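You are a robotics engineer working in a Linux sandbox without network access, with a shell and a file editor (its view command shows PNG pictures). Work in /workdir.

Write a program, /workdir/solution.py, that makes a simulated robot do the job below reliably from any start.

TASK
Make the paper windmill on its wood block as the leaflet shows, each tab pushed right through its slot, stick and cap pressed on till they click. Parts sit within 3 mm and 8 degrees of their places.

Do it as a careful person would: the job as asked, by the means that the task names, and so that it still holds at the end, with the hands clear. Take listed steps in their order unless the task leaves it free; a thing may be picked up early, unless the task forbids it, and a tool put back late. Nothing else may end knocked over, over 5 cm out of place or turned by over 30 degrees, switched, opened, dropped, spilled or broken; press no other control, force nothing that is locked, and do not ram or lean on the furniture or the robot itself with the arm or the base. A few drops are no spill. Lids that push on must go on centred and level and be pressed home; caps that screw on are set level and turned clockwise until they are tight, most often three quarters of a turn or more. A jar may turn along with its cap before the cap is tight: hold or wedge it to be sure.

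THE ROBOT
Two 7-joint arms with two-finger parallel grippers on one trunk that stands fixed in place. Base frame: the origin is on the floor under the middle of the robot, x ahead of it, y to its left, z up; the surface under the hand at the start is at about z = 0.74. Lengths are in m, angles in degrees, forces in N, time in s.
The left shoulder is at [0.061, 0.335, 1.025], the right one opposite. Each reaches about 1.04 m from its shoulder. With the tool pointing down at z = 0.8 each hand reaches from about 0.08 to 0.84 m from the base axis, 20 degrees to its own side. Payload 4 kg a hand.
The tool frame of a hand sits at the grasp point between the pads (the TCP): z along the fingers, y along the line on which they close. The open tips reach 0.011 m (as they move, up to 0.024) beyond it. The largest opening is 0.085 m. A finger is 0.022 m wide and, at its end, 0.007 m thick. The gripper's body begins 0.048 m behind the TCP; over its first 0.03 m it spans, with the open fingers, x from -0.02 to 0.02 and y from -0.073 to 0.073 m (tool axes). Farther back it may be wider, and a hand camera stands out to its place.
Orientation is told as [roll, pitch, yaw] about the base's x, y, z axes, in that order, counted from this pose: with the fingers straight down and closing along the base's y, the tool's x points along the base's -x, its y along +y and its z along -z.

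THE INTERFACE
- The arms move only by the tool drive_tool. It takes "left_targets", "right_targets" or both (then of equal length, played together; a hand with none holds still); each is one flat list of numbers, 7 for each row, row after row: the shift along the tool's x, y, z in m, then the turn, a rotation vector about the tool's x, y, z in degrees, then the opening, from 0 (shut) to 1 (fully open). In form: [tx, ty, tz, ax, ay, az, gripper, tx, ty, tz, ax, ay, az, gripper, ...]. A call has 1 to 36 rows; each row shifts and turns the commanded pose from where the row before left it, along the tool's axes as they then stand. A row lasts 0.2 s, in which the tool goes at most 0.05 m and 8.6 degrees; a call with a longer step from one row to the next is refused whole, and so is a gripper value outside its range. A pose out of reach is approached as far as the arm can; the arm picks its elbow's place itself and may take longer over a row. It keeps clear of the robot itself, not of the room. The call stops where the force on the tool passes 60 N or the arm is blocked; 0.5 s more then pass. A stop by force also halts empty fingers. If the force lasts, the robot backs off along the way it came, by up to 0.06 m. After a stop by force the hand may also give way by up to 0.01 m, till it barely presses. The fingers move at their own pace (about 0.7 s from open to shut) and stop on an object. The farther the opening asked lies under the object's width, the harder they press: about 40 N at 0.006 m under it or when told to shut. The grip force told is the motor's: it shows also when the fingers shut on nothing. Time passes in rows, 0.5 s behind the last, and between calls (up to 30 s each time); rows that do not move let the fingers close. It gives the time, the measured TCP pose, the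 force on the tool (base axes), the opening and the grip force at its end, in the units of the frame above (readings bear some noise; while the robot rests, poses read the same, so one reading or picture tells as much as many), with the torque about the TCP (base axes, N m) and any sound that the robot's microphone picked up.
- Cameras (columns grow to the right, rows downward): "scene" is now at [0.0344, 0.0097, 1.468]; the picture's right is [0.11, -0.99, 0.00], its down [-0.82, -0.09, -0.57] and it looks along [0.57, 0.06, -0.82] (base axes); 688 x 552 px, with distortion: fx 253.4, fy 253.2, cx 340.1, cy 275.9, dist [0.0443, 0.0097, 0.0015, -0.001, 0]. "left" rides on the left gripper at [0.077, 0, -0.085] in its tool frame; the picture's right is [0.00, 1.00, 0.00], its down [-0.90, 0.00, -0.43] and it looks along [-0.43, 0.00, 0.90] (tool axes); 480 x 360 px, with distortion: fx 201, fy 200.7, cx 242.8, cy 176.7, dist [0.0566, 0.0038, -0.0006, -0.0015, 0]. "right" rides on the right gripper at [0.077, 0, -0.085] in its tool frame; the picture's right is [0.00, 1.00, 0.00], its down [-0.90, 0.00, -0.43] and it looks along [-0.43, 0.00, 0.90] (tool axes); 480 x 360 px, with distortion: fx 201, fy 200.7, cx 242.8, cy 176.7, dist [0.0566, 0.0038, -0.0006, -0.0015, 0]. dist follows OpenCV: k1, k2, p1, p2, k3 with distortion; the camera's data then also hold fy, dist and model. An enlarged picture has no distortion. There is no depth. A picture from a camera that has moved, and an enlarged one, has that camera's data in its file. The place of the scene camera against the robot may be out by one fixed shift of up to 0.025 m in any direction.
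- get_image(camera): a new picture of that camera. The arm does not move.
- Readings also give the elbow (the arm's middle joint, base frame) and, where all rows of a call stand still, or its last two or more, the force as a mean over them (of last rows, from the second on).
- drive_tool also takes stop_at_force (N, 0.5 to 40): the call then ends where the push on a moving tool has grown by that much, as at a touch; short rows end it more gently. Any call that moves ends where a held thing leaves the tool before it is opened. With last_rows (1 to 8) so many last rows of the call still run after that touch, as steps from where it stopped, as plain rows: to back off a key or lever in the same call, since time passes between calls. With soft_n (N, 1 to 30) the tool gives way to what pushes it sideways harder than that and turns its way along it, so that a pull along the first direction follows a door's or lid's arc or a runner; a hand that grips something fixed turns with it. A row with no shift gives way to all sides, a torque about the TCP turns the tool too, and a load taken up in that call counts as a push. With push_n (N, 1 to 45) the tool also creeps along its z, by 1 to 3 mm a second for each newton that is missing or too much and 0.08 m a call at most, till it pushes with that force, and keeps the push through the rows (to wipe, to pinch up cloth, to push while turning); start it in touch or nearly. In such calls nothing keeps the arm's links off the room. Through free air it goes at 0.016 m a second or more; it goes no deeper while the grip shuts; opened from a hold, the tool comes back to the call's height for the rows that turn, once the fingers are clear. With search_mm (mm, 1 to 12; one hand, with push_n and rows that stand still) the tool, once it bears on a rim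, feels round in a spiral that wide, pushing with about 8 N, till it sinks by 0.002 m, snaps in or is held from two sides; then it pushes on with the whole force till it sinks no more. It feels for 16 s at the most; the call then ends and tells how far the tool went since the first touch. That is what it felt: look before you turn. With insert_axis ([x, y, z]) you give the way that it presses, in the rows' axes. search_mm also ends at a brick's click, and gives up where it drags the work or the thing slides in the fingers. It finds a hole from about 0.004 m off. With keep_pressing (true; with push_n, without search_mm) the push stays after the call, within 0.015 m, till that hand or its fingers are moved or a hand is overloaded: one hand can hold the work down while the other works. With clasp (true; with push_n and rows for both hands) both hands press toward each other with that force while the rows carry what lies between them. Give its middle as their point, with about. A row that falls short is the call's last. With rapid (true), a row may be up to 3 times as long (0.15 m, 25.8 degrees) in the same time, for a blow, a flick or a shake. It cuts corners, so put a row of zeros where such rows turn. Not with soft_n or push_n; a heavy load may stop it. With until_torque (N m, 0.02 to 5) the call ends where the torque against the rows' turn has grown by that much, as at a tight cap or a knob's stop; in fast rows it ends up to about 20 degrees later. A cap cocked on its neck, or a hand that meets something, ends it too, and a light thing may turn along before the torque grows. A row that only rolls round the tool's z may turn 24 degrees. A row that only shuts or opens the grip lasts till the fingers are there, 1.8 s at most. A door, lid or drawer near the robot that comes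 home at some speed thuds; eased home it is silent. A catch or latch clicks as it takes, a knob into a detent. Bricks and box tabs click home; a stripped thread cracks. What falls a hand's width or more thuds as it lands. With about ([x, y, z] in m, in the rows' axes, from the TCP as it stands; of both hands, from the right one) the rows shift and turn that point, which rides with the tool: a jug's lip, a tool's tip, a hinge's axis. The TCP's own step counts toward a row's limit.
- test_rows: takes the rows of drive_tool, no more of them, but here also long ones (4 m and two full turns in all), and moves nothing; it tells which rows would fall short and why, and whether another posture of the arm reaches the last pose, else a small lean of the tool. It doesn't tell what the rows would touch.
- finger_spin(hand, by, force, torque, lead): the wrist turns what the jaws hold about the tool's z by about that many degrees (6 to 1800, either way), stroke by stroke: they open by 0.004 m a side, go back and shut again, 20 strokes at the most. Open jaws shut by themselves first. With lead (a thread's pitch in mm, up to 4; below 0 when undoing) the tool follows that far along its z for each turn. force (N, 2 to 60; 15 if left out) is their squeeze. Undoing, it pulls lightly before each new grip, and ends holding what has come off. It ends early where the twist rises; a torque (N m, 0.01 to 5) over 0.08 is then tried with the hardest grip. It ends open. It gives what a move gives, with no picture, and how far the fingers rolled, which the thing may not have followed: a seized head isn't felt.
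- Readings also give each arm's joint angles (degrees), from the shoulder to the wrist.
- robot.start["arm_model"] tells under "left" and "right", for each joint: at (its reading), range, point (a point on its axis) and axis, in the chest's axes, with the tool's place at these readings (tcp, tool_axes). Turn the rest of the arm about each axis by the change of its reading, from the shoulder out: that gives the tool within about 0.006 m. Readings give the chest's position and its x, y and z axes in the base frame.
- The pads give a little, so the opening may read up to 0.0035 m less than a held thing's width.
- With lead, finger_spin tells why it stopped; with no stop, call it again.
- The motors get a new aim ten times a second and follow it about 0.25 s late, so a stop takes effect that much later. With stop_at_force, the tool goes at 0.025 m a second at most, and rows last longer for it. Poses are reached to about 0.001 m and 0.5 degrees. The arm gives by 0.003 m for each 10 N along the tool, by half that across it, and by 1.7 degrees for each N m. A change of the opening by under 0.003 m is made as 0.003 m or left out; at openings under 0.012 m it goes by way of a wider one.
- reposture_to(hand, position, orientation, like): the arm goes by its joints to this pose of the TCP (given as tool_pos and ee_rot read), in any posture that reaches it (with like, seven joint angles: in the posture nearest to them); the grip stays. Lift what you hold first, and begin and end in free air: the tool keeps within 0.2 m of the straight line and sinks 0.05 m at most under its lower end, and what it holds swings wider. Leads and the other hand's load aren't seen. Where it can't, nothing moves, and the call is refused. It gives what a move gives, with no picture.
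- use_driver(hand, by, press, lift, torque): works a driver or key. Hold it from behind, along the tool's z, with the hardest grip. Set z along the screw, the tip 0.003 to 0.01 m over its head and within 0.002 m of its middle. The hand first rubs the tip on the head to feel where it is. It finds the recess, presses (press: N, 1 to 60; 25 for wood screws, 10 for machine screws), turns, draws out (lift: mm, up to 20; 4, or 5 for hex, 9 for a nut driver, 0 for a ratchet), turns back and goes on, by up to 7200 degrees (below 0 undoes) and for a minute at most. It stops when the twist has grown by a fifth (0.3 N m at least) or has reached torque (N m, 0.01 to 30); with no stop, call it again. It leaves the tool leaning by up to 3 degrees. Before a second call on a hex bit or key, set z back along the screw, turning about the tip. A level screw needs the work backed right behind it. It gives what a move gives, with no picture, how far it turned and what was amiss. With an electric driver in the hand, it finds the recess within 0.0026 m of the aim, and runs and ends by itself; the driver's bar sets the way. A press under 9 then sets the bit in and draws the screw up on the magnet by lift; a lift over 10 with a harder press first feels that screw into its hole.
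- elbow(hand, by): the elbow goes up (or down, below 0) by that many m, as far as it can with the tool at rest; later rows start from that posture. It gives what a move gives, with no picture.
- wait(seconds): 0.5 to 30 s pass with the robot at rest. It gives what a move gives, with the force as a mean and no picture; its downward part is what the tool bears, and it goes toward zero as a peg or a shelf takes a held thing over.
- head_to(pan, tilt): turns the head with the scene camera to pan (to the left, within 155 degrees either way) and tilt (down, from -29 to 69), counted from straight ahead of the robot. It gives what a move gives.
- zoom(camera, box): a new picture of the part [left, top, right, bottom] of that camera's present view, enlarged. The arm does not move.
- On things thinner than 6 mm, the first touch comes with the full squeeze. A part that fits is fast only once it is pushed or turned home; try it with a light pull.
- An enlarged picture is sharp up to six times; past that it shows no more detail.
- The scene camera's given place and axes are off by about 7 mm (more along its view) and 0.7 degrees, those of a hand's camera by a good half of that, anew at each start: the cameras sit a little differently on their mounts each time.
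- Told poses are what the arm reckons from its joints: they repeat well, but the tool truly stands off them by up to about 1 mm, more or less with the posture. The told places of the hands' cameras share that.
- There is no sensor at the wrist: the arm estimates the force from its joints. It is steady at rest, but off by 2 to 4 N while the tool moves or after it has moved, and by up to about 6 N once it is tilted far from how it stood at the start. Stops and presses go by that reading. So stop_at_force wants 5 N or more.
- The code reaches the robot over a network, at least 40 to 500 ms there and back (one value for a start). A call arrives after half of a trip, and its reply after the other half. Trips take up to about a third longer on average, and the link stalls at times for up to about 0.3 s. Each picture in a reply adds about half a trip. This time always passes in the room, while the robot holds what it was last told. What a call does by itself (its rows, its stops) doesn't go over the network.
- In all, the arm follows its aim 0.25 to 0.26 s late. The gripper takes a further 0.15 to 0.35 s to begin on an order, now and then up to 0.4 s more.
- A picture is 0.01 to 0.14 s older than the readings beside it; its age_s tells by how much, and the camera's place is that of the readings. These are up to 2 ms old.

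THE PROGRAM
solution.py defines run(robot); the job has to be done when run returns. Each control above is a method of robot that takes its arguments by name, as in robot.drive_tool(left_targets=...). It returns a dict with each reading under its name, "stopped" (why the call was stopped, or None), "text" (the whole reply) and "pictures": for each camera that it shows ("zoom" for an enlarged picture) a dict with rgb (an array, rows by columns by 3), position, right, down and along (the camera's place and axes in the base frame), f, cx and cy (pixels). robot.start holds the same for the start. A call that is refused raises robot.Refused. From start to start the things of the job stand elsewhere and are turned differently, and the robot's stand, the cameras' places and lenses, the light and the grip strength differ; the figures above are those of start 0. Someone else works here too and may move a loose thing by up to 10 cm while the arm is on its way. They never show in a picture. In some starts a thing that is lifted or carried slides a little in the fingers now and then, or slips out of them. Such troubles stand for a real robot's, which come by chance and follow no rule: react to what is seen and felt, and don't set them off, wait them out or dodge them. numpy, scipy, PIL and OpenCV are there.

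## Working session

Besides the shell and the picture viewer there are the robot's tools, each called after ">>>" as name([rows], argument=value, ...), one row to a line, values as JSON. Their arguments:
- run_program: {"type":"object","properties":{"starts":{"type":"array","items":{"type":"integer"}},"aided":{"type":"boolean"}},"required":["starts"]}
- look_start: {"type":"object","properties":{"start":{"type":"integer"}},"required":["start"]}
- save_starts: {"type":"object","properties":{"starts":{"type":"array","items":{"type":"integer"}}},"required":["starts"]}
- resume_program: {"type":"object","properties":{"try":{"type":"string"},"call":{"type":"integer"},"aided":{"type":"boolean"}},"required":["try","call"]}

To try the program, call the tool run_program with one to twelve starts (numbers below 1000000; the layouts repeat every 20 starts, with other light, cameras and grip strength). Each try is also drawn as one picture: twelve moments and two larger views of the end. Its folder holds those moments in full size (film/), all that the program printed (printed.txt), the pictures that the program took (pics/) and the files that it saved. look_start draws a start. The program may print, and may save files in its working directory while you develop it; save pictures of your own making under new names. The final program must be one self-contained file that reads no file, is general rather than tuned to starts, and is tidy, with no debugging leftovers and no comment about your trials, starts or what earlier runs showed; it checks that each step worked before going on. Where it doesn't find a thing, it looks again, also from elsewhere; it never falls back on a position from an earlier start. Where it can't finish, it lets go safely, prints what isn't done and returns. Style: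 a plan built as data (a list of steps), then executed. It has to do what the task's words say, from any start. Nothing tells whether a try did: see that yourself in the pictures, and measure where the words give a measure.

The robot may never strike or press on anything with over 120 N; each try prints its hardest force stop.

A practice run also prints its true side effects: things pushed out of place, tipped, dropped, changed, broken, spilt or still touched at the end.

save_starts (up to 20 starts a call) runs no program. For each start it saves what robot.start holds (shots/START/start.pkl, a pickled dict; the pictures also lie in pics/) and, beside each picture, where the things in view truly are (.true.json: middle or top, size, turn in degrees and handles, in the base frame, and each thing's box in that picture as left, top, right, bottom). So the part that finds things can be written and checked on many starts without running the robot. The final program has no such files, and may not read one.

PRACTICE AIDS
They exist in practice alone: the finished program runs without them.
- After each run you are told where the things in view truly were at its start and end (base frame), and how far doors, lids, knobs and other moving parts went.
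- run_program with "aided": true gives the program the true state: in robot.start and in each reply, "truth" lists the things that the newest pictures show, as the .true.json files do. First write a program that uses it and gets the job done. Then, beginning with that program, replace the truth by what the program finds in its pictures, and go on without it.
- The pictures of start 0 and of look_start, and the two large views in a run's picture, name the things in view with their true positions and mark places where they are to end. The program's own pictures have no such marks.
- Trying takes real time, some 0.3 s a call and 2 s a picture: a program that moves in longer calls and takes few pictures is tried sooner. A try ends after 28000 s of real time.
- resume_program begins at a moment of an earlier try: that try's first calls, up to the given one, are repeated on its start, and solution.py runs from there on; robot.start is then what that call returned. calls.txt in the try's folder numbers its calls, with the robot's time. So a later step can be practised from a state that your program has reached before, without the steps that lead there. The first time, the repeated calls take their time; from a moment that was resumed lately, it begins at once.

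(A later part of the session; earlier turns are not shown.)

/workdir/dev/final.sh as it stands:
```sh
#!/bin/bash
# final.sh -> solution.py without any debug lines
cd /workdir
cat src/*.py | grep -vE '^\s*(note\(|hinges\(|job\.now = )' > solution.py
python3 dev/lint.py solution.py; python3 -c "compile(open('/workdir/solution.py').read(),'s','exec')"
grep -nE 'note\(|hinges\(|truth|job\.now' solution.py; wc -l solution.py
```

```bash
cd /workdir && cat src/d_job.py src/e_card.py
```

```text
# ---------------------------------------------------------------- the work place

PARKED = Pose(vec(400, -450, 1050), attitude(0, 0, 90), 85.0)
TABLE_HEIGHT = 740.0
# With this lean, a hand's camera looks straight down on what is between the fingertips.
LEAN, PLACING_AZIMUTH = 37.0, 100.0
# A part is taken with one of these leans and put down with the other, which gives it a quarter turn.
TURNING_LEANS, TURNING_BACK = (55.0, -35.0), 5.0


def insist(found, what):
    if found is None:
        raise Failed(f"{what} was not found")
    return found


class Job:
    """The two hands and what has been found out about the work so far."""

    def __init__(self, robot):
        self.link = Link(robot)
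        self.left, self.right = Hand(self.link, "left"), Hand(self.link, "right")
        self.board = self.card = self.hub = self.handle = self.pin = None
        self.loose, self.creased, self.shade, self.hold, self.forward = [], set(), 1, None, 0.0
        self.handle_height, self.clicks_before = np.inf, 0

    @property
    def clear_height(self):
        return self.board.origin[2] + 105

    def floor_under(self, point):
        """The height of the table, the fixture or the flat card under a point."""
        tops = [middle[2] + half[2] for middle, half, azimuth in FIXTURES + [((0, 0, 0), (95, 95, 0), 0)] * (self.hub is None)
                if (np.abs(relative(level_frame(vec(*middle), azimuth), relative(self.board, point))) < np.add(half, 3))[:2].all()]
        return self.board.origin[2] + max([TABLE_TOP, *tops])

    def obstacles(self, floor, apart_from):
        """What stands above the level `floor`, as boxes; a loose part at `apart_from` is left out."""
        boxes = [Box(level_frame(within(self.board, *middle), facing(self.board) + azimuth), half) for middle, half, azimuth in FIXTURES]
        boxes.append(Box(level_frame(self.card.origin - UP * 30, facing(self.card) + 45), (101, 101, 30 + 41 * bool(self.creased))))
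        boxes += [Box(level_frame(part.middle, turn), (9, 3.8, 9)) for part in self.loose for turn in (0, 45, 90, 135)
                  if np.linalg.norm(flat(part.middle - apart_from)) > 12]
        return [box for box in boxes if box.frame.origin[2] + box.half[2] > floor + 0.5]

    def look_down(self, hand, point, rot, radius, distance=175.0):
        """An enlarged picture of a point from straight above it."""
        goal = hand.viewpoint(point + UP * distance, rot, 85.0 if distance > 200 else 60.0)
        near = np.linalg.norm(flat(goal.tip - hand.pose.tip)) < 100 and np.linalg.norm(rotvec_of(rot @ hand.rot.T)) < 10
        hand.travel(goal, -np.inf if near else self.clear_height)
        return hand.look(point, radius)

    def surveys(self):
        """Wide pictures of the place of the loose parts first, then of the rest of the table."""
        for x, y, azimuth in ((0, 200, 90), (30, 230, 130), (0, -20, 90), (0, -240, 90), (-60, 200, 60)):
            eye = within(self.board, x, y, 350)
            self.left.travel(self.left.viewpoint(eye, attitude(azimuth, 14)), self.clear_height)
            view = self.left.snap()
            under = at_height(eye, self.board.origin[2] + BOARD_TOP + 7)
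            self.loose = [Part(kind, middle, None, 0.0) for kind in (BEAD, CAP) for middle, _, _ in blobs(view, kind, under, 280, 1.0)
                          if self.pin is None or np.linalg.norm(flat(view.towards(middle, self.pin[2] + 15) - self.pin)) > 25]
            yield view


def calibrate(hand, card, attitudes, height):
    """Look at the card from several sides, to learn where it is and how the camera sits on the hand."""
    views, guesses = [], []
    for rot in attitudes:
        pose = hand.viewpoint(card.origin, rot)
        _, down, along = hand.eye(pose)[1].T
        hand.travel(shifted(pose, -220 * unit(along - 0.15 * down)), height)
        view = hand.look(card.origin, 85)
        found = find_hub(view, card.origin, 80)
        if found is not None:
            card = turned_nearest(found, facing(card))
            views.append(view)
            guesses.append(card)
    if len(views) < len(attitudes) - 1:
        raise Failed(f"the {hand.side} camera did not see the card")
    card, hand.mount = fit_card(views, guesses, calibrate=True)
    return card


def sight_card(job):
    """Roughly where the card lies, from the head or else from the left hand."""
    near = vec(500, 60, TABLE_HEIGHT - TABLE_TOP)
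    for box in ([190, 190, 490, 380], [100, 130, 400, 370], [290, 130, 590, 370]):
        card = find_hub(View(job.link.call("zoom", camera="scene", box=box)["pictures"]["zoom"]), near, 250)
        if card is not None:
            return card
    for y in (0, 150, -150):
        card = find_hub(job.look_down(job.left, near + vec(0, y, 0), attitude(110, 20), 200, 300), near + vec(0, y, 0), 200)
        if card is not None:
            return card
    raise Failed("the card was not found")


def find_work(job):
    job.right.travel(PARKED)
    card = turned_nearest(sight_card(job), -45)
    job.left.joints.left_bound = card.origin[1] + 440
    job.card = calibrate(job.left, card, [attitude(90, 30, 0), attitude(0, 0, 90), attitude(0, 0, 0), attitude(0, 0, -90), attitude(80, 35)], -np.inf)
    job.board = level_frame(job.card.origin, facing(job.card) + 45)


# ---------------------------------------------------------------- the stick

def see_handle(job, lean):
    handle = job.handle or level_frame(within(job.board, 0, -308, BLOCK_TOP), facing(job.board) - 90)
    for distance, radius in ((175, 45), (260, 90), (175, 45)):
        view = job.look_down(job.left, within(handle, 32, 0), attitude(facing(handle) + 180, lean), radius, distance)
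        found = find_handle(view, handle)
        if found is not None and distance < 200 and np.linalg.norm(found.origin - handle.origin) < 10:
            return found
        handle = found or handle
    raise Failed("the handle was not found")


def stick_on(handle):
    return Frame(within(handle, HANDLE_PEG - STICK_HOLES[0], 0, STICK_THICK), handle.axes)


def stick_grip(stick, lean, depth):
    """The hand across the stick between its holes, its lowest corner `depth` under the stick's top."""
    rot = attitude(facing(stick) + 180, lean)
    return Pose(within(stick, 30, 0, -depth) + 11 * rot[:, 0], rot, 12.0)


def lay_stick_back(job, stick, rest):
    """Carry a stick that lies astray back to its rails, by its pin."""
    def grip(frame, turn, gap=0.0):
        return Pose(within(frame, STICK_PIN, 0, PIN_LENGTH - 12), attitude(facing(frame) + turn, 0), gap)

    hand = job.left
    turn = max(range(0, 360, 30), key=lambda turn: hand.joints.ease(grip(stick, turn), grip(rest, turn)))
    ready = opened(grip(stick, turn), 24)
    hand.travel(shifted(ready, UP * 20), job.clear_height)
    hand.bear_down(ready, 4)
    hand.take(0, PIN_WIDTH, "the pin")
    # It may lie partly under the card's rim.
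    hand.rise(14, 5)
    hand.go(shifted(hand.pose, 30 * unit(flat(stick.origin - job.card.origin))), step=8)
    hand.travel(shifted(grip(rest, turn), UP * 8), job.clear_height)
    hand.feel(shifted(grip(rest, turn), -UP * 3))
    hand.rise(1)
    hand.release(24)
    hand.rise(30)


def sight_stick(job, top):
    """The stick's frame wherever it lies at about that height; x runs from the pin to the holes."""
    for view in job.surveys():
        for rough in stick_outlines(view, at_height(view.origin, top), 130):
            stick = find_holes(view, rough, 7, either_way=True)
            if stick is None:
                close = job.look_down(job.left, rough.origin, attitude(PLACING_AZIMUTH, 25), 85, 240)
                stick = find_holes(close, rough, 7, either_way=True)
            if stick is not None:
                return stick
    raise Failed("the stick was not found")


def see_stick(job):
    """The stick's frame on its rails, to which it is brought back if it has left them."""
    rest = level_frame(within(job.board, 2, 165, RAIL_TOP + STICK_THICK), facing(job.board))
    for _ in range(3):
        stick = sight_stick(job, rest.origin[2])
        note("stick seen", relative(rest, stick.origin), facing(stick))
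        if np.linalg.norm(stick.origin - rest.origin) < 8 and abs(wrap(facing(stick) - facing(rest))) < 8:
            return stick
        lay_stick_back(job, stick, rest)
    raise Failed("the stick could not be laid back on its rails")


def set_stick(job):
    """Take the stick and set its holes over the handle's pegs."""
    hand = job.left
    stick = see_stick(job)
    rough = stick_on(level_frame(within(job.board, 0, -308, BLOCK_TOP), facing(job.board) - 90))
    lean = max((15, 20, 25, 30, 35), key=lambda a: min(hand.joints.ease(stick_grip(stick, a, 0), stick_grip(rough, a, 0)), 25) - a / 4)
    job.handle = job.handle or see_handle(job, lean)
    view = job.look_down(hand, within(stick, 38, 0), attitude(facing(stick) + 180, lean), 40, 165)
    stick = insist(find_holes(view, stick, 12), "the stick")
    note("stick", stick.origin, facing(stick), "lean", lean)
    grip = stick_grip(stick, lean, STICK_THICK + 2)
    hand.settle(shifted(opened(grip, 30), UP * 10))
    hand.bear_down(opened(grip, 30), 3)
    hand.take(grip.gap, 2 * STICK_HALF[1], "the stick")
    held, goal, job.clicks_before = hand.pose, stick_on(job.handle), job.link.clicks
    hand.rise(20, 5)
    for miss in ((0, 0), (0.5, 0), (-0.5, 0)):
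        hand.travel(shifted(carrying(held, stick, goal), goal.axes @ vec(0, 36, 22)), goal.origin[2] + 22)
        guess = carried(stick, held, hand.pose)
        stick, held = insist(find_holes(hand.look(within(guess, 38, 0), 35), guess, 8), "the stick in the hand"), hand.pose
        note("in hand", relative(guess, stick.origin), facing(stick) - facing(guess))
        stick = stick._replace(origin=at_height(stick.origin, guess.origin[2]))
        seat = shifted(carrying(held, stick, goal), goal.axes @ vec(*miss, 0))
        hand.settle(shifted(seat, UP * 8))
        left = hand.bear_down(seat)
        note("stick down", hand.pose.tip - seat.tip, hand.reading("wrist_force"), job.link.clicks)
        if left < 3.9:
            hand.rise(0.5)
            hand.release(28)
            hand.rise(12)
            return
        hand.rise(15, 5)
    raise Failed("the stick did not go over the pegs")


def press_stick(job):
    stick = stick_on(job.handle)
    press_home(job, within(stick, 38, 0), job.left.rot, "the stick")


def locate_pin(job):
    stick = stick_on(job.handle)
    for azimuth in (PLACING_AZIMUTH, PLACING_AZIMUTH + 30):
        job.pin = find_pin(job.look_down(job.left, within(stick, STICK_PIN, 0), attitude(azimuth, LEAN), 30), stick)
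        if job.pin is not None:
            note("pin", job.pin, relative(stick, job.pin))
            return
    raise Failed("the pin was not found")


def press_home(job, top, rot, what):
    """Press straight down with the shut fingers until it has clicked; `top` is where the pressed spot ends up."""
    hand, home, lag = job.left, Pose(top + 11 * rot[:, 0], rot, 0.0), np.zeros(3)
    hand.grip(0)
    hand.settle(shifted(home, UP * 8))
    # The arm gives, so each push adds to the one before; their sum is taken back along the same line.
    for depth in (5, 7, 8.5, 10):
        goal = Pose(home.tip - UP * depth, hand.rot, 0.0)
        stopped = hand.move(goal, goal, goal, step=2.5)
        lag = 0 * lag if stopped else lag + goal.tip - hand.pose.tip
        note("press", depth, hand.pose.tip - home.tip, hand.reading("wrist_force"), job.link.clicks)
        if job.link.clicks > job.clicks_before:
            break
    hand.go(shifted(hand.pose, -lag), shifted(hand.pose, UP * 30 - lag), step=6)
    note("pressed", hand.pose.tip - home.tip)
    if job.link.clicks == job.clicks_before:
        raise Failed(f"{what} did not click")


# ---------------------------------------------------------------- the handle

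def handle_pose(job, height, gap=0.0, along=0.0, across=0.0):
    """The right hand near the handle's free end, its lowest corner at that height over the handle's top."""
    rot = attitude(facing(job.handle), 20)
    return Pose(within(job.handle, 150 + along, across, height) + 11 * rot[:, 0], rot, gap)


def lay_handle_back(job):
    """Push the handle against the head of its pocket and work its free end down into the other one."""
    hand = job.right
    hand.go(handle_pose(job, 20), handle_pose(job, 20, 30), step=8)
    hand.settle(handle_pose(job, -3, 30))
    hand.grip(4)
    hand.go(*(handle_pose(job, height, 4, along, across) for height, along, across in
              ((-3, -9, 0), (-9, -9, 0), (-9, -9, 4), (-9, -9, -4), (-9, -9, 0), (-6, -3, 0))), step=1.5)
    hand.release(30)
    hand.rise(30)


def hold_handle(job):
    """Press the handle into its pockets, since a side push on the pin would lever it out; feel that it lies in them."""
    hand = job.right
    for _ in range(3):
        if not hand.pressing:
            hand.travel(handle_pose(job, 9), job.clear_height)
            hand.press(8)
        job.handle_height = min(job.handle_height, hand.pose.tip[2])
        note("handle", hand.pose.tip - handle_pose(job, 0).tip, hand.pose.tip[2] - job.handle_height, hand.reading("wrist_force"))
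        if hand.pose.tip[2] < job.handle_height + 1.8:
            return
        let_handle_go(job)
        lay_handle_back(job)
    raise Failed("the handle has come out of its pocket")


def let_handle_go(job):
    if job.right.pressing:
        job.right.rise(35, 6)


# ---------------------------------------------------------------- the beads and the cap

def part_grip(job, part, azimuth, lean, back=0.0, lift=0.0):
    """The hand on a part, its lowest corner `back` from the part's middle towards the wrist."""
    rot, side = attitude(azimuth, lean), np.sign(lean)
    corner = at_height(part.middle, job.floor_under(part.middle) + part.kind.bare + lift) + side * back * heading(azimuth)
    return Pose(corner + side * 11 * rot[:, 0], rot, part.kind.width - 6)


def best_grip(job, part, stances, backs=(0, 3, 6)):
    """Among these (azimuth, lean), the grip with most room for hand and arm: (merit, pose, azimuth, lean)."""
    boxes, rated = job.obstacles(job.floor_under(part.middle), part.middle), []
    for azimuth, lean in stances:
        grips = {(back, lift): part_grip(job, part, azimuth, lean, back, lift) for back in backs for lift in (0, 2.5)}
        room, grip = max(((min(clearance(opened(grip, part.kind.width + 10), boxes), 4) - (back - backs[0]) / 6 - lift / 3, grip)
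                          for (back, lift), grip in grips.items()), key=lambda rating: rating[0])
        ease = job.left.joints.ease(grip, shifted(grip, UP * 60))
        rated.append((min(room, ease / 4) + min(ease, 30) / 30 - abs(wrap(azimuth - PLACING_AZIMUTH)) / 400, grip, azimuth, lean))
    return max(rated, key=lambda rating: rating[0])


def upright_grip(job, part):
    return best_grip(job, part, [(azimuth, LEAN) for azimuth in range(-180, 180, 15)])


def inspect(job, part):
    """Look at a part from straight above, to learn exactly where and how it stands."""
    rot, near = upright_grip(job, part)[1].rot, part.middle
    for radius in (28, 60, 28):
        near = at_height(near, job.floor_under(near) + 8)
        view = job.look_down(job.left, near, rot, radius)
        found = blobs(view, part.kind, near, radius, 0.25)
        if found and radius < 30 and np.linalg.norm(found[0][0] - near) < 8:
            seen = insist(describe(view, part.kind, found[0][0]), f"the {part.kind.name}")
            height = part.kind.width if seen.stance == "lying" else part.kind.height
            return seen._replace(middle=at_height(seen.middle, job.floor_under(seen.middle) + height / 2))
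        near = found[0][0] if found else near
    raise Failed(f"the {part.kind.name} was not found")


def find_part(job, kind):
    """The loose part of this kind that is easiest to take."""
    for _ in job.surveys():
        found = [part for part in job.loose if part.kind is kind]
        if found:
            return inspect(job, max(found, key=lambda part: upright_grip(job, part)[0]))
    raise Failed(f"the {kind.name} was not found")


def take(job, part, grip):
    """Shut the fingers on a part and lift it."""
    hand, ready = job.left, opened(grip, part.kind.width + 10)
    near = np.linalg.norm(flat(ready.tip - hand.pose.tip)) < 30 and np.linalg.norm(rotvec_of(ready.rot @ hand.rot.T)) < 5
    hand.travel(shifted(ready, UP * 20), -np.inf if near else job.clear_height)
    if hand.feel(ready, step=4):
        raise Failed(f"something is in the way beside the {part.kind.name}")
    hand.settle(ready)
    hand.take(grip.gap, part.kind.width, f"the {part.kind.name}")
    note("take", hand.pose.tip - grip.tip, hand.width)
    hand.rise(30)
    return hand.taken_at


def turning_place(job, part):
    """A free spot on the board, and an azimuth, at which the hand can lean far either way."""
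    rated = []
    for x, y in product((-120, 0, 90), (-160, 215, 265)):
        spot = part._replace(middle=within(job.board, x, y, BOARD_TOP + 8))
        boxes = job.obstacles(spot.middle[2] - 8, part.middle)
        for azimuth in range(0, 360, 30):
            grips = [opened(part_grip(job, spot, azimuth, lean, TURNING_BACK), 45) for lean in TURNING_LEANS]
            if min(clearance(grip, boxes) for grip in grips) > 8 and clearance(Pose(spot.middle, DOWNWARD, 20.0), boxes) > 8:
                rated.append((min(job.left.joints.ease(*grips), 25) - np.linalg.norm(spot.middle - part.middle) / 100, spot, azimuth))
    if not rated:
        raise Failed(f"there is no room to turn the {part.kind.name} over")
    return max(rated, key=lambda rating: rating[0])[1:]


def set_aside(job, part, grip, lean):
    """Take a part and put it down on a free spot with that lean; returns the part as it then stands, and its turn."""
    hand = job.left
    spot, azimuth = turning_place(job, part)
    held, rot = take(job, part, grip), attitude(azimuth, lean)
    down = Pose(spot.middle + rot @ held.rot.T @ (held.tip - part.middle), rot, held.gap)
    lowest = min(outline(down)[:, 2].min(), spot.middle[2] - max(part.kind.height, part.kind.width) / 2)
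    down = shifted(down, UP * (job.floor_under(spot.middle) - lowest))
    hand.travel(shifted(down, UP * 6), job.clear_height)
    hand.feel(shifted(down, -UP * 3), 8)
    hand.rise(1)
    hand.release(part.kind.width + 10)
    hand.rise(30)
    return inspect(job, spot), rot @ held.rot.T


def stand_up(job, part):
    """Turn a part over, a quarter turn at a time, until it stands upright."""
    top = None
    for _ in range(6):
        if part.stance == "upright":
            return part
        lying = part.stance == "lying"
        azimuths, top = ((part.azimuth, part.azimuth + 180), top) if lying else (range(0, 360, 15), -UP)
        stances = [(a, lean) for a in azimuths for lean in TURNING_LEANS if top is None or not lying or heading(a) @ top * lean > 0]
        merit, grip, _, lean = best_grip(job, part, stances, (TURNING_BACK,))
        end_lean = sum(TURNING_LEANS) - lean
        if merit < 1:
            _, grip, _, end_lean = best_grip(job, part, list(product(azimuths, (10, 25))))
        note("turn", merit, lean, end_lean)
        part, turn = set_aside(job, part, grip, end_lean)
        top = None if top is None else turn @ top
    raise Failed(f"the {part.kind.name} could not be stood upright")


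def see_held(job, part, held):
    """Where the middle of the part in the hand now is."""
    hand = job.left
    guess = carried(level_frame(part.middle, 0), held, hand.pose).origin
    top = guess + UP * (part.kind.height / 2 - 1)
    found = blobs(hand.look(top, 22), part.kind, top, 16, 0.15)
    if not found or not hand.holds(part.kind.width):
        raise Failed(f"the {part.kind.name} has slipped out of the fingers")
    note("held", found[0][0] - top, found[0][1].sum() * 0.15 ** 2)
    return at_height(found[0][0], guess[2])


def on_pin(job, view, kind, rest):
    """Whether such a part is seen on the pin; its middle tells where the pin now stands."""
    top = job.pin + UP * (rest + kind.height - 1)
    found = [middle for middle, _, _ in blobs(view, kind, top, 16, 0.2) if np.linalg.norm(middle - top) < 3.5]
    note("on pin", [(b[0] - top, b[1].sum() * 0.04) for b in blobs(view, kind, top, 16, 0.2)])
    job.pin = at_height(found[0], job.pin[2]) if found else job.pin
    return bool(found)


def thread_part(job, kind, rest):
    """Put a part on the pin; its foot ends `rest` above the stick."""
    hand, job.clicks_before = job.left, job.link.clicks
    part = stand_up(job, find_part(job, kind))
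    held = take(job, part, upright_grip(job, part)[1])
    seat = job.pin + UP * (rest + kind.height / 2)
    entry = PIN_LENGTH - rest
    rot = attitude(PLACING_AZIMUTH, LEAN)
    goal = Pose(seat + rot @ held.rot.T @ (held.tip - part.middle), rot, held.gap)
    hand.travel(shifted(goal, UP * (entry + 8)), job.clear_height)
    hand.settle(shifted(goal, UP * (entry + 6)))
    goal = shifted(hand.pose, seat - see_held(job, part, held))
    hand.settle(shifted(goal, UP * (entry + 2)))
    left = hand.bear_down(shifted(goal, UP * (entry - 5)))
    note("entered", left, hand.pose.tip - goal.tip - UP * entry, hand.reading("wrist_force"))
    if left > 3:
        raise Failed(f"the {kind.name} did not go on the pin")
    hand.feel(shifted(hand.pose, UP * (goal.tip[2] + 1.3 - hand.pose.tip[2])), 12, 3)
    note("down", hand.pose.tip - goal.tip, hand.reading("wrist_force"), job.link.clicks)
    hand.release(kind.width + 5)
    hand.rise(45)
    if not on_pin(job, hand.look(seat, 22), kind, rest):
        raise Failed(f"the {kind.name} is not on the pin")


# ---------------------------------------------------------------- the card onto the pin

# The card is pinched at this point of its rim, on the strip that does not fold.
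PINCH_AT, PINCH_DEPTH, PINCH_TILT = (113.6, -25.9), 16.0, 10.0


def under_rim(card, azimuth, tilt, depth, lift):
    """The open hand lying nearly level, its lower finger `depth` under the card's rim and raising it by `lift`."""
    rot = attitude(azimuth, 90 - tilt, 90)
    upward = rot[:, 1] * np.sign(rot[2, 1])
    rim = within(card, *PINCH_AT, lift - CARD_THICK) - heading(azimuth) * lift ** 2 / 330
    return Pose(rim + rot[:, 2] * depth + upward * 10, rot, 20.0)


def see_card(view, guess, level=True):
    """The card's frame from one picture."""
    found = insist(find_hub(view, guess.origin, 25), "the card")
    guess = Frame(found.origin, turned(UP * wrap(facing(found) - facing(guess), 90)) @ guess.axes)
    return fit_card([view], [guess], level=level)[0]


def look_at_pad(job, radius):
    return job.look_down(job.left, job.board.origin, attitude(PLACING_AZIMUTH, 25), radius, 240)


def clear_card(job):
    """Take away any bead that has fallen on the card."""
    for middle, _, _ in blobs(look_at_pad(job, 140), BEAD, job.card.origin + UP * BEAD.height / 2, 100, 0.5):
        part = inspect(job, Part(BEAD, middle, None, 0.0))
        if part.stance != "upright":
            stand_up(job, part)
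        elif part.middle[2] > job.card.origin[2]:
            set_aside(job, part, upright_grip(job, part)[1], LEAN)


def drag_card_back(job):
    """Drag a card that has slid off its pad back on, with the shut fingertips on its hub."""
    hand, near = job.left, within(job.board, 0, -70, -5)
    job.right.travel(PARKED, job.clear_height)
    card = insist(find_hub(job.look_down(hand, near, attitude(PLACING_AZIMUTH, 25), 200, 300), near, 190), "the card")
    note("astray", relative(job.board, card.origin), facing(card), truth(job.link, "windmill card"))
    hand.travel(Pose(card.origin + UP * 45, attitude(PLACING_AZIMUTH, 0), 0.0), job.clear_height)
    hand.feel(shifted(hand.pose, -UP * 65), 6, 4)
    note("touch", relative(job.board, hand.pose.tip))
    hand.go(shifted(hand.pose, flat(job.board.origin - card.origin)), step=4, push_n=8)
    note("dragged", relative(job.board, hand.pose.tip), hand.reading("wrist_force"))
    hand.rise(60)


def see_card_on_pad(job):
    for _ in range(4):
        view = look_at_pad(job, 85)
        if find_hub(view, job.board.origin, 14) is not None:
            return turned_nearest(see_card(view, job.card._replace(origin=job.board.origin)), facing(job.board) - 45)
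        drag_card_back(job)
    raise Failed("the card could not be brought back onto its pad")


def take_card(job):
    """Slip a finger under the card's rim, raise the rim until the hand lies in the card's plane, and pinch it."""
    hand = job.right
    card = job.card = see_card_on_pad(job)
    note("card", card.origin - job.board.origin, facing(card))
    card = card._replace(origin=at_height(card.origin, job.board.origin[2]))
    job.left.travel(shifted(job.left.pose, vec(0, 100, 100)))
    azimuth = facing(card) - 33
    entry = under_rim(card, azimuth, 33, PINCH_DEPTH + 3, -1.5)
    hand.travel(shifted(entry, 36 * heading(azimuth) + UP * 15), job.clear_height + 20)
    hand.settle(shifted(entry, 36 * heading(azimuth)))
    hand.go(entry, step=8)
    hand.go(*(under_rim(card, azimuth, 33 + s * (PINCH_TILT - 33), PINCH_DEPTH + 3 - 3 * s, 25 * s) for s in (0.25, 0.5, 0.75, 1, 1)), step=3, turn=3)
    hand.take(0, CARD_THICK, "the card")
    note("pinch", hand.width, hand.reading("wrist_force"))
    axes = turned(heading(azimuth + 90) * -PINCH_TILT) @ card.axes
    return Frame(hand.pose.tip - hand.rot[:, 2] * (PINCH_DEPTH + 1) - axes @ vec(*PINCH_AT, -CARD_THICK / 2), axes)


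def overlook(job):
    """A picture from high above the pin, where the left hand is clear of the card."""
    job.left.travel(job.left.viewpoint(job.pin + UP * 290, attitude(PLACING_AZIMUTH, LEAN), 60.0))


def thread_card(job):
    """Bring the card's hole over the pin under the left hand's camera, and slide it about on the pin until it drops."""
    hand = job.right
    overlook(job)
    if not on_pin(job, job.left.look(job.pin, 20), BEAD, 0.0):
        raise Failed("the first bead is not on the pin")
    top, card, held = job.pin + UP * PIN_LENGTH, take_card(job), hand.pose
    goal = carrying(held, card, Frame(top + UP * 12, turned(UP * wrap(facing(job.board) - 55 - facing(card))) @ card.axes))
    hand.rise(30, 6)
    hand.go(*(pose._replace(tip=at_height(pose.tip, top[2] + 65)) for pose in (held, goal)), goal, step=25, turn=4)
    overlook(job)

    def sight():
        guess = carried(card, held, hand.pose)
        seen = see_card(job.left.look(guess.origin, 85), guess, level=False)
        note("card in hand", seen.origin - guess.origin, rotvec_of(seen.axes @ guess.axes.T), seen.origin - top)
        return seen, hand.pose

    for height in (5, 2):
        card, held = sight()
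        hand.settle(shifted(held, top + UP * height - card.origin))
    hand.bear_down(shifted(held, top - UP * 7 - card.origin))
    for miss in [np.zeros(3)] * 2 + [radius * heading(azimuth) for radius in (1.3, 2.4) for azimuth in range(0, 360, 90)]:
        card, held = sight()
        if card.origin[2] < top[2] - 3.5:
            break
        hand.go(*[shifted(held, flat(top + miss - card.origin))] * 2, step=1)
    else:
        raise Failed("the card did not go on the pin")
    hand.go(shifted(hand.pose, -UP * 5), step=1.5)
    hand.release(14)
    hand.go(shifted(hand.pose, -flat(hand.rot[:, 2]) * 45), step=5)
    hand.rise(70)
    job.card = level_frame(job.pin + UP * BEAD_REST, facing(card))


def see_threaded_card(job):
    overlook(job)
    card = see_card(job.left.look(job.card.origin, 85), job.card, level=False)
    note("card left", card.origin - job.card.origin, rotvec_of(card.axes @ job.card.axes.T))
    if np.linalg.norm(card.origin - job.card.origin) > 5:
        raise Failed("the card does not lie on the bead")
    job.card = level_frame(at_height(card.origin, job.card.origin[2]), facing(card))
```

```bash
cd /workdir && cat dev/x11.py; cat dev/mk.sh; cat dev/ed.py; ls runs | tail -20
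```

```text
def run(robot):
    robot.start['arm_model']=MODEL; robot.start['pictures']=PICS
    link=Link(robot); R=Hand(link,'right'); L=Hand(link,'left'); R.gap=0; L.gap=9
    u=heading(R.reading('ee_rot')[2]+90); p0=R.pose; l0=L.tcp; A=np.column_stack([u,np.cross(UP,u),UP])
    def tilt():
        d={t['name'][14:]:t for t in link.call('get_image',camera='right').get('truth',[])}
        return d.get('second vane',{}).get('now'),d.get('',{}).get('tilt')
    def rep(k):
        print(k,link.readings['t'],'R',(R.pose.tip-p0.tip)@A,R.reading('wrist_force')@A,'L',(L.tcp-l0)@A,L.reading('wrist_force')@A,L.reading('torque')@A,tilt())
    q0=L.reading('joint angles'); inner=link.call
    def call(control,**a):
        if MODE=='B' and 'right_targets' in a: a['left_targets']=([0.]*6+[9/85])*(len(a['right_targets'])//7)
        return inner(control,**a)
    link.call=call
    def sample(n):
        for i in range(n):
            link.call('drive_tool',right_targets=[0.]*7); rep('   ')
    def to(k): return R.move(shifted(p0,-k*u-UP*SLOPE*k),step=2)
    if MODE=='C': L.grip(13); rep('opened')
    for k in (6,10,11,12,13,16,19):
        to(k); rep(k)
        if k in(11,13): sample(2)
        if L.reading('wrist_force')[2]<8: break
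#!/bin/bash
# mk.sh TAIL [job.pkl|-] [FIRST] [LAST] -> solution.py with debug hooks
cd /workdir
cat src/*.py dev/dbg.py > solution.py
if [ -f "$2" ]; then echo "BLOB='$(base64 -w0 $2)'" >> solution.py; else echo "BLOB=None" >> solution.py; fi
echo "FIRST,LAST=${3:-0},${4:-99}" >> solution.py
cat $1 >> solution.py
python3 -m pyflakes solution.py 2>/dev/null | grep -v 'imported but' ; python3 -c "compile(open('/workdir/solution.py').read(),'s','exec')"
def edit(p,*pairs):
    s=open(p).read()
    for a,b in pairs:
        if isinstance(a,tuple):
            i=s.index(a[0]); j=s.index(a[1],i) if a[1] else len(s); s=s[:i]+b+s[j:]
        else:
            assert s.count(a)==1,(p,a,s.count(a)); s=s.replace(a,b)
    open(p,'w').write(s)
052_start105
052_start106
052_start107
052_start108
052_start109
052_start110
052_start113
053_start102
053_start103
053_start106
053_start108
053_start113
054_start103
055_start103
056_start103
057_start103
058_start103
058_start104
059_start103
060_start103
```

```bash
cd /workdir && dev/final.sh; ls runs/052_start103; cat runs/052_start103/printed.txt; grep -h -i "stop" runs/0[3-5]*/printed.txt | cut -c1-260 | sort | uniq -c | sort -rn | head -40
```

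```text
unused top: ['run']
attrs never read set()
1781 solution.py
calls.txt
film
film.png
pics
printed.txt
solution.py
Trying to fold vane 2 and push its tab through its slot: the right hand was stopped on its way: stopped in row 10 (left hand): the force on the tool passed its limit at 60 N (the readings are from after the stop); the commanded pose is now the measured one.
Trying to fold vane 4 and push its tab through its slot: the tab did not click into its slot.
The windmill is finished.
      4 Trying to set the stick on the handle's pegs: the left hand was stopped on its way: stopped in row 2: the held thing left the tool.
      3 Trying to put the first bead on the pin: the left hand was stopped on its way: stopped in row 9: the held thing left the tool.
      2 the left hand was stopped on its way: stopped in row 4: the held thing left the tool
      2 the left hand was stopped on its way: stopped in row 0: the held thing left the tool
      2 Trying to set the stick on the handle's pegs: the left hand was stopped on its way: stopped in row 5: the held thing left the tool.
      2 Trying to put the card on the pin: the right hand was stopped on its way: stopped in row 9: the held thing left the tool.
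      2 Trying to put the card on the pin: the right hand was stopped on its way: stopped in row 5: the held thing left the tool.
      2 Trying to fold vane 4 and push its tab through its slot: the right hand was stopped on its way: stopped in row 14 (left hand): the force on the tool passed its limit at 60 N (the readings are from after the stop); the commanded pose is now the measured one.
      2 Trying to fold vane 2 and push its tab through its slot: the right hand was stopped on its way: stopped in row 13 (left hand): the force on the tool passed its limit at 60 N (the readings are from after the stop); the commanded pose is now the measured one.
      2 Trying to fold vane 2 and push its tab through its slot: the right hand was stopped on its way: stopped in row 10 (left hand): the force on the tool passed its limit at 60 N (the readings are from after the stop); the commanded pose is now the measured one.
      2    call 5 stopped in row 1 (left hand): the force on the tool passed its limit at 60 N (the readings
      1 the right hand was stopped on its way: stopped in row 1 (left hand): the force on the tool passed its limit at 60 N (the readings are from after the stop); the commanded pose is now the measured one
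      1 the left hand was stopped on its way: stopped in row 6: the held thing left the tool
      1 the left hand was stopped on its way: stopped in row 2: the held thing left the tool
      1 stops so far: 1, the hardest at 66 N
      1 stops so far: 1, the hardest at 60 N
      1 stopped in row 10 (left hand): the force on the tool passed its limit at 60 N (the readings are from after the stop); the commanded pose is now the measured one
      1 press None [  0.   0. -31.] [ 0.8  1.1 -3.6] [1.  3.6 5.7] stopped in row 2 (left hand): the force on the tool passed its limit at 66 N (the readings are from after the stop); the commanded pose is now the measured one 
      1 press (0, 0, -8) [  0.   0. -31.] [ 0.8  1.1 -3.6] [0.9 3.5 5.8] stopped in row 2 (left hand): the force on the tool passed its limit at 66 N (the readings are from after the stop); the commanded pose is now the measured one 
      1 fw 4 F 14 T 5.1 sd 0.7 z -1.2 [-6.9 10.9 27.4] [11, 13, 11, 12, 'stopped in row 7 (']
      1 fw 2 F 14 T 2.4 sd 0.6 z -1.3 [-0.1  0.6 11.5] [11, 11, 9, 10, 'stopped in row 2 (']
      1 fw 0 F 14 T 0.7 sd 0.6 z -1.1 [ 0.9 -0.2  9.5] [9, 10, 9, 9, 'stopped in row 1 (']
      1 fw -4 F 22 T -2.1 sd 0.0 z -0.3 [-0.2 -0.7  1.9] ['STOP in press']
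      1 fw -2 F 22 T -1.1 sd 0.9 z -1.7 [-3.1  3.3 20.4] [23, 22, 20, 22, 'stopped in row 8 (']
      1 While letting go: the left hand was stopped on its way: stopped in row 4 (left hand): the arm was blocked (hand on the other arm); the commanded pose is now the measured one.
      1 While letting go: the left hand was stopped on its way: stopped in row 3 (left hand): the arm was blocked (hand on the other arm); the commanded pose is now the measured one.
      1 Trying to set the stick on the handle's pegs: the left hand was stopped on its way: stopped in row 6: the held thing left the tool.
      1 Trying to set the stick on the handle's pegs: the left hand was stopped on its way: stopped in row 5 (left hand): the held thing left the tool; the commanded pose is now the measured one.
      1 Trying to set the stick on the handle's pegs: the left hand was stopped on its way: stopped in row 4: the held thing left the tool.
      1 Trying to set the stick on the handle's pegs: the left hand was stopped on its way: stopped in row 4 (left hand): the held thing left the tool; the commanded pose is now the measured one.
      1 Trying to set the stick on the handle's pegs: the left hand was stopped on its way: stopped in row 1 (left hand): the held thing left the tool; the commanded pose is now the measured one.
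      1 Trying to put the second bead on the pin: the left hand was stopped on its way: stopped in row 9 (left hand): the held thing left the tool; the commanded pose is now the measured one.
      1 Trying to put the first bead on the pin: the left hand was stopped on its way: stopped in row 8: the held thing left the tool.
      1 Trying to put the first bead on the pin: the left hand was stopped on its way: stopped in row 6 (left hand): the held thing left the tool; the commanded pose is now the measured one.
      1 Trying to put the first bead on the pin: the left hand was stopped on its way: stopped in row 15: the held thing left the tool.
      1 Trying to put the first bead on the pin: the left hand was stopped on its way: stopped in row 13: the held thing left the tool.
      1 Trying to put the first bead on the pin: the left hand was stopped on its way: stopped in row 12: the held thing left the tool.
      1 Trying to put the first bead on the pin: the left hand was stopped on its way: stopped in row 10 (left hand): the arm was blocked (upper arm on something outside); the commanded pose is now the measured one.
      1 Trying to put the first bead on the pin: the left hand was stopped on its way: stopped in row 0: the held thing left the tool.
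      1 Trying to put the card on the pin: the right hand was stopped on its way: stopped in row 8: the held thing left the tool.
```

```bash
cd /workdir && cat dev/dbg.py dev/t1.py; cat /tmp/st.py; grep -n "force" runs/052_start103/calls.txt | head; sed -n 160,185p runs/052_start103/calls.txt | cut -c1-200
```

```text
# ---- development hooks (not part of the final program)
import pickle, os, time
from PIL import Image
_count=[0]; TAG=['']
_call=Link.call
def _logged(self, control, **a):
    r=_call(self, control, **a); _count[0]+=1
    for k,p in (r.get('pictures') or {}).items():
        side=a.get('camera','scene')
        tool=Rotation.from_euler("xyz", self.readings[side+'_ee_rot'], degrees=True).as_matrix() @ DOWNWARD if side!='scene' else np.eye(3)
        os.makedirs('v',exist_ok=True)
        pickle.dump(dict(pic=p,tool=tool,side=side,read={k:v for k,v in self.readings.items() if k!='pictures'}),open('v/%03d_%s.pkl'%(_count[0],TAG[0]),'wb'))
    if control in ('drive_tool','reposture_to','elbow','wait'):
        R=self.readings
        with open('log.txt','a') as f:
            for h in ('left','right'):
                if h+'_targets' in a or a.get('hand')==h: print(_count[0],TAG[0],R['t'],h[0],len(a.get(h+'_targets',[]))//7,np.round(1000*np.array(R[h+'_tool_pos']),1),R[h+'_ee_rot'],'w',R[h+'_grip_width'],'F',R[h+'_wrist_force'],'J',np.round(R[h+'_joint angles']).astype(int),'E',np.round(1000*np.array(R[h+'_elbow'])).astype(int),r.get('stopped') or '',*[l for l in r['text'].splitlines() if l.startswith('heard')],file=f)
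    if r.get('stopped'): print('   call',_count[0],r['stopped'][:90])
    return r
Link.call=_logged
def truth(link,name,all=False):
    o=[t for t in link.readings.get('truth',[]) if t['name']==name]
    return o if all else (o[0] if o else None)
def state(h):
    r=h.link.readings
    print('  ',h.side,'t',r['t'],'tip',h.pose.tip.round(1),'w',round(h.width,1),'F',h.reading('wrist_force'),'J',h.reading('joint angles').round().astype(int))
np.set_printoptions(linewidth=200,suppress=True,precision=2)
def note(*a):
    with open('notes.txt','a') as f: print('#%d'%_count[0],*[round(float(x),2) if isinstance(x,(float,np.floating)) else x for x in a],file=f)
_print=print
def print(*a,**k):
    if 'file' not in k: note(*a)
    _print(*a,**k)
_settle=Hand.settle
def _s(self,goal):
    n=_count[0]; _settle(self,goal)
    if not self.is_at(goal,1.3): note('settle',_count[0]-n,self.pose.tip-goal.tip,rotvec_of(self.rot@goal.rot.T))
Hand.settle=_s
import base64
def save_job(job,name):
    d={k:(tuple(v) if isinstance(v,(Frame,Hold)) else v) for k,v in job.__dict__.items() if k not in('link','left','right','loose')}
    d={k:('F',v) if isinstance(job.__dict__[k],Frame) else ('V',v) for k,v in d.items()}
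    d['_h']={h.side:(h.mount,h.gap,h.joints.__dict__) for h in (job.left,job.right)}; d['_p']=(job.left.pressing,job.right.pressing,job.link.clicks)
    d['_pics']={k:{a:b for a,b in p.items() if a!='rgb'} for k,p in job.link.robot.start['pictures'].items()}
    d['_start']={k:job.link.robot.start[k] for k in ('arm_model','chest position')}; d['_n']=_count[0]; d['_read']={k:v for k,v in job.link.readings.items() if k!='pictures'}
    pickle.dump(d,open('job_%s.pkl'%name,'wb')); note('== saved',name,'t',job.link.readings['t'])
def load_job(robot,blob):
    d=pickle.loads(base64.b64decode(blob)); robot.start.update({**d.pop('_read'),**robot.start,**d.pop('_start')}); robot.start['pictures']=d.pop('_pics'); _count[0]=d.pop('_n')
    job=Job(robot); job.left.pressing,job.right.pressing,job.link.clicks=d.pop('_p',(False,False,0))
    for side,(m,g,j) in d.pop('_h').items(): h=getattr(job,side); h.mount,h.gap=m,g; h.joints.__dict__.update(j)
    for k,(t,v) in d.items(): setattr(job,k,Frame(*v) if t=='F' else v)
    return job
def hinges(job,tag):
    l=job.link.readings; d={t['name']:t for t in l.get('truth',[])}
    n=('first','second','third','fourth')[job.now]
    g=lambda k:d.get('windmill card %s %s'%(n,k),{}).get('now')
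    c=d.get('windmill card',{})
    note(str(tag)[:14],*([g('vane'),g('tip'),'tilt',c.get('tilt')] if d else []),'F',round(float(np.linalg.norm(l['right_wrist_force'])),1),'clicks',job.link.clicks,'L',l['left_wrist_force'])
import traceback
_perform=perform
def run(robot):
    job=load_job(robot,BLOB) if BLOB else Job(robot)
    for i in range(FIRST,min(LAST,len(PLAN)-1)+1):
        TAG[0]='s%d'%i
        try: ok=perform(job,PLAN[i])
        except Exception: print(traceback.format_exc()[-700:]); return
        if not ok: print('NOT DONE',PLAN[i].what); return
        save_job(job,'s%d'%i)
    print('FINISHED')
import re,sys,glob,numpy as np
num=lambda s:[float(x) for x in re.findall(r'-?\d+\.?\d*',s)]
c,s_=np.cos(np.radians(-70)),np.sin(np.radians(-70))
for d in sorted(glob.glob('runs/%s_start*'%sys.argv[1])):
    L=open(d+'/notes.txt').read().splitlines(); step=0; cl=None; w=None; prew=None
    for i,l in enumerate(L):
        t=l.split()
        if len(t)<2: continue
        if t[1]=='==': step=int(t[3][1:])+1
        if t[1]=='clamp': cl=num(l)[1:4]
        if t[1]=='wheel': w=num(l)[1:6]
        if t[1]=='seat': st=num(l); prew=w
        if t[1]=='at': at=num(l)[1:7]
        if t[1]=='seen':
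            n=num(l); fw=lambda w:-w[2]*s_+w[3]*c; sd=lambda w:w[2]*c+w[3]*s_
            if len(sys.argv)>2 and n[2]>81: continue
            print(d[-2:],'s%d'%step,t[0],'d',st[1],'dur %.0f/%.0f tilt %d'%tuple(st[2:5]),'| after %.1f/%.1f'%tuple(n[2:4]),'| at %.0f %.0f %.0f F %.0f %.0f %.0f'%tuple(at),'| cl fw %.1f sd %.1f z %.1f'%(cl[0]*c+cl[1]*s_,-cl[0]*s_+cl[1]*c,cl[2]),'| tilt fw %.1f->%.1f sd %.1f'%(fw(prew),fw(w),sd(w)))
160 312.4 s drive_tool
161 312.5 s zoom
162 315.6 s drive_tool
163 319.9 s drive_tool
164 323.0 s drive_tool
165 324.5 s drive_tool
166 325.6 s drive_tool
167 326.6 s drive_tool
168 329.4 s drive_tool
169 331.4 s drive_tool
170 332.9 s drive_tool
171 335.4 s drive_tool
172 336.7 s drive_tool
173 339.0 s drive_tool
174 340.9 s drive_tool
175 343.1 s drive_tool
176 344.6 s drive_tool
177 344.8 s zoom
178 348.0 s drive_tool
179 349.8 s drive_tool
180 352.1 s drive_tool
181 352.3 s zoom
182 355.0 s drive_tool
183 356.4 s drive_tool
184 359.9 s drive_tool
185 361.8 s drive_tool
```

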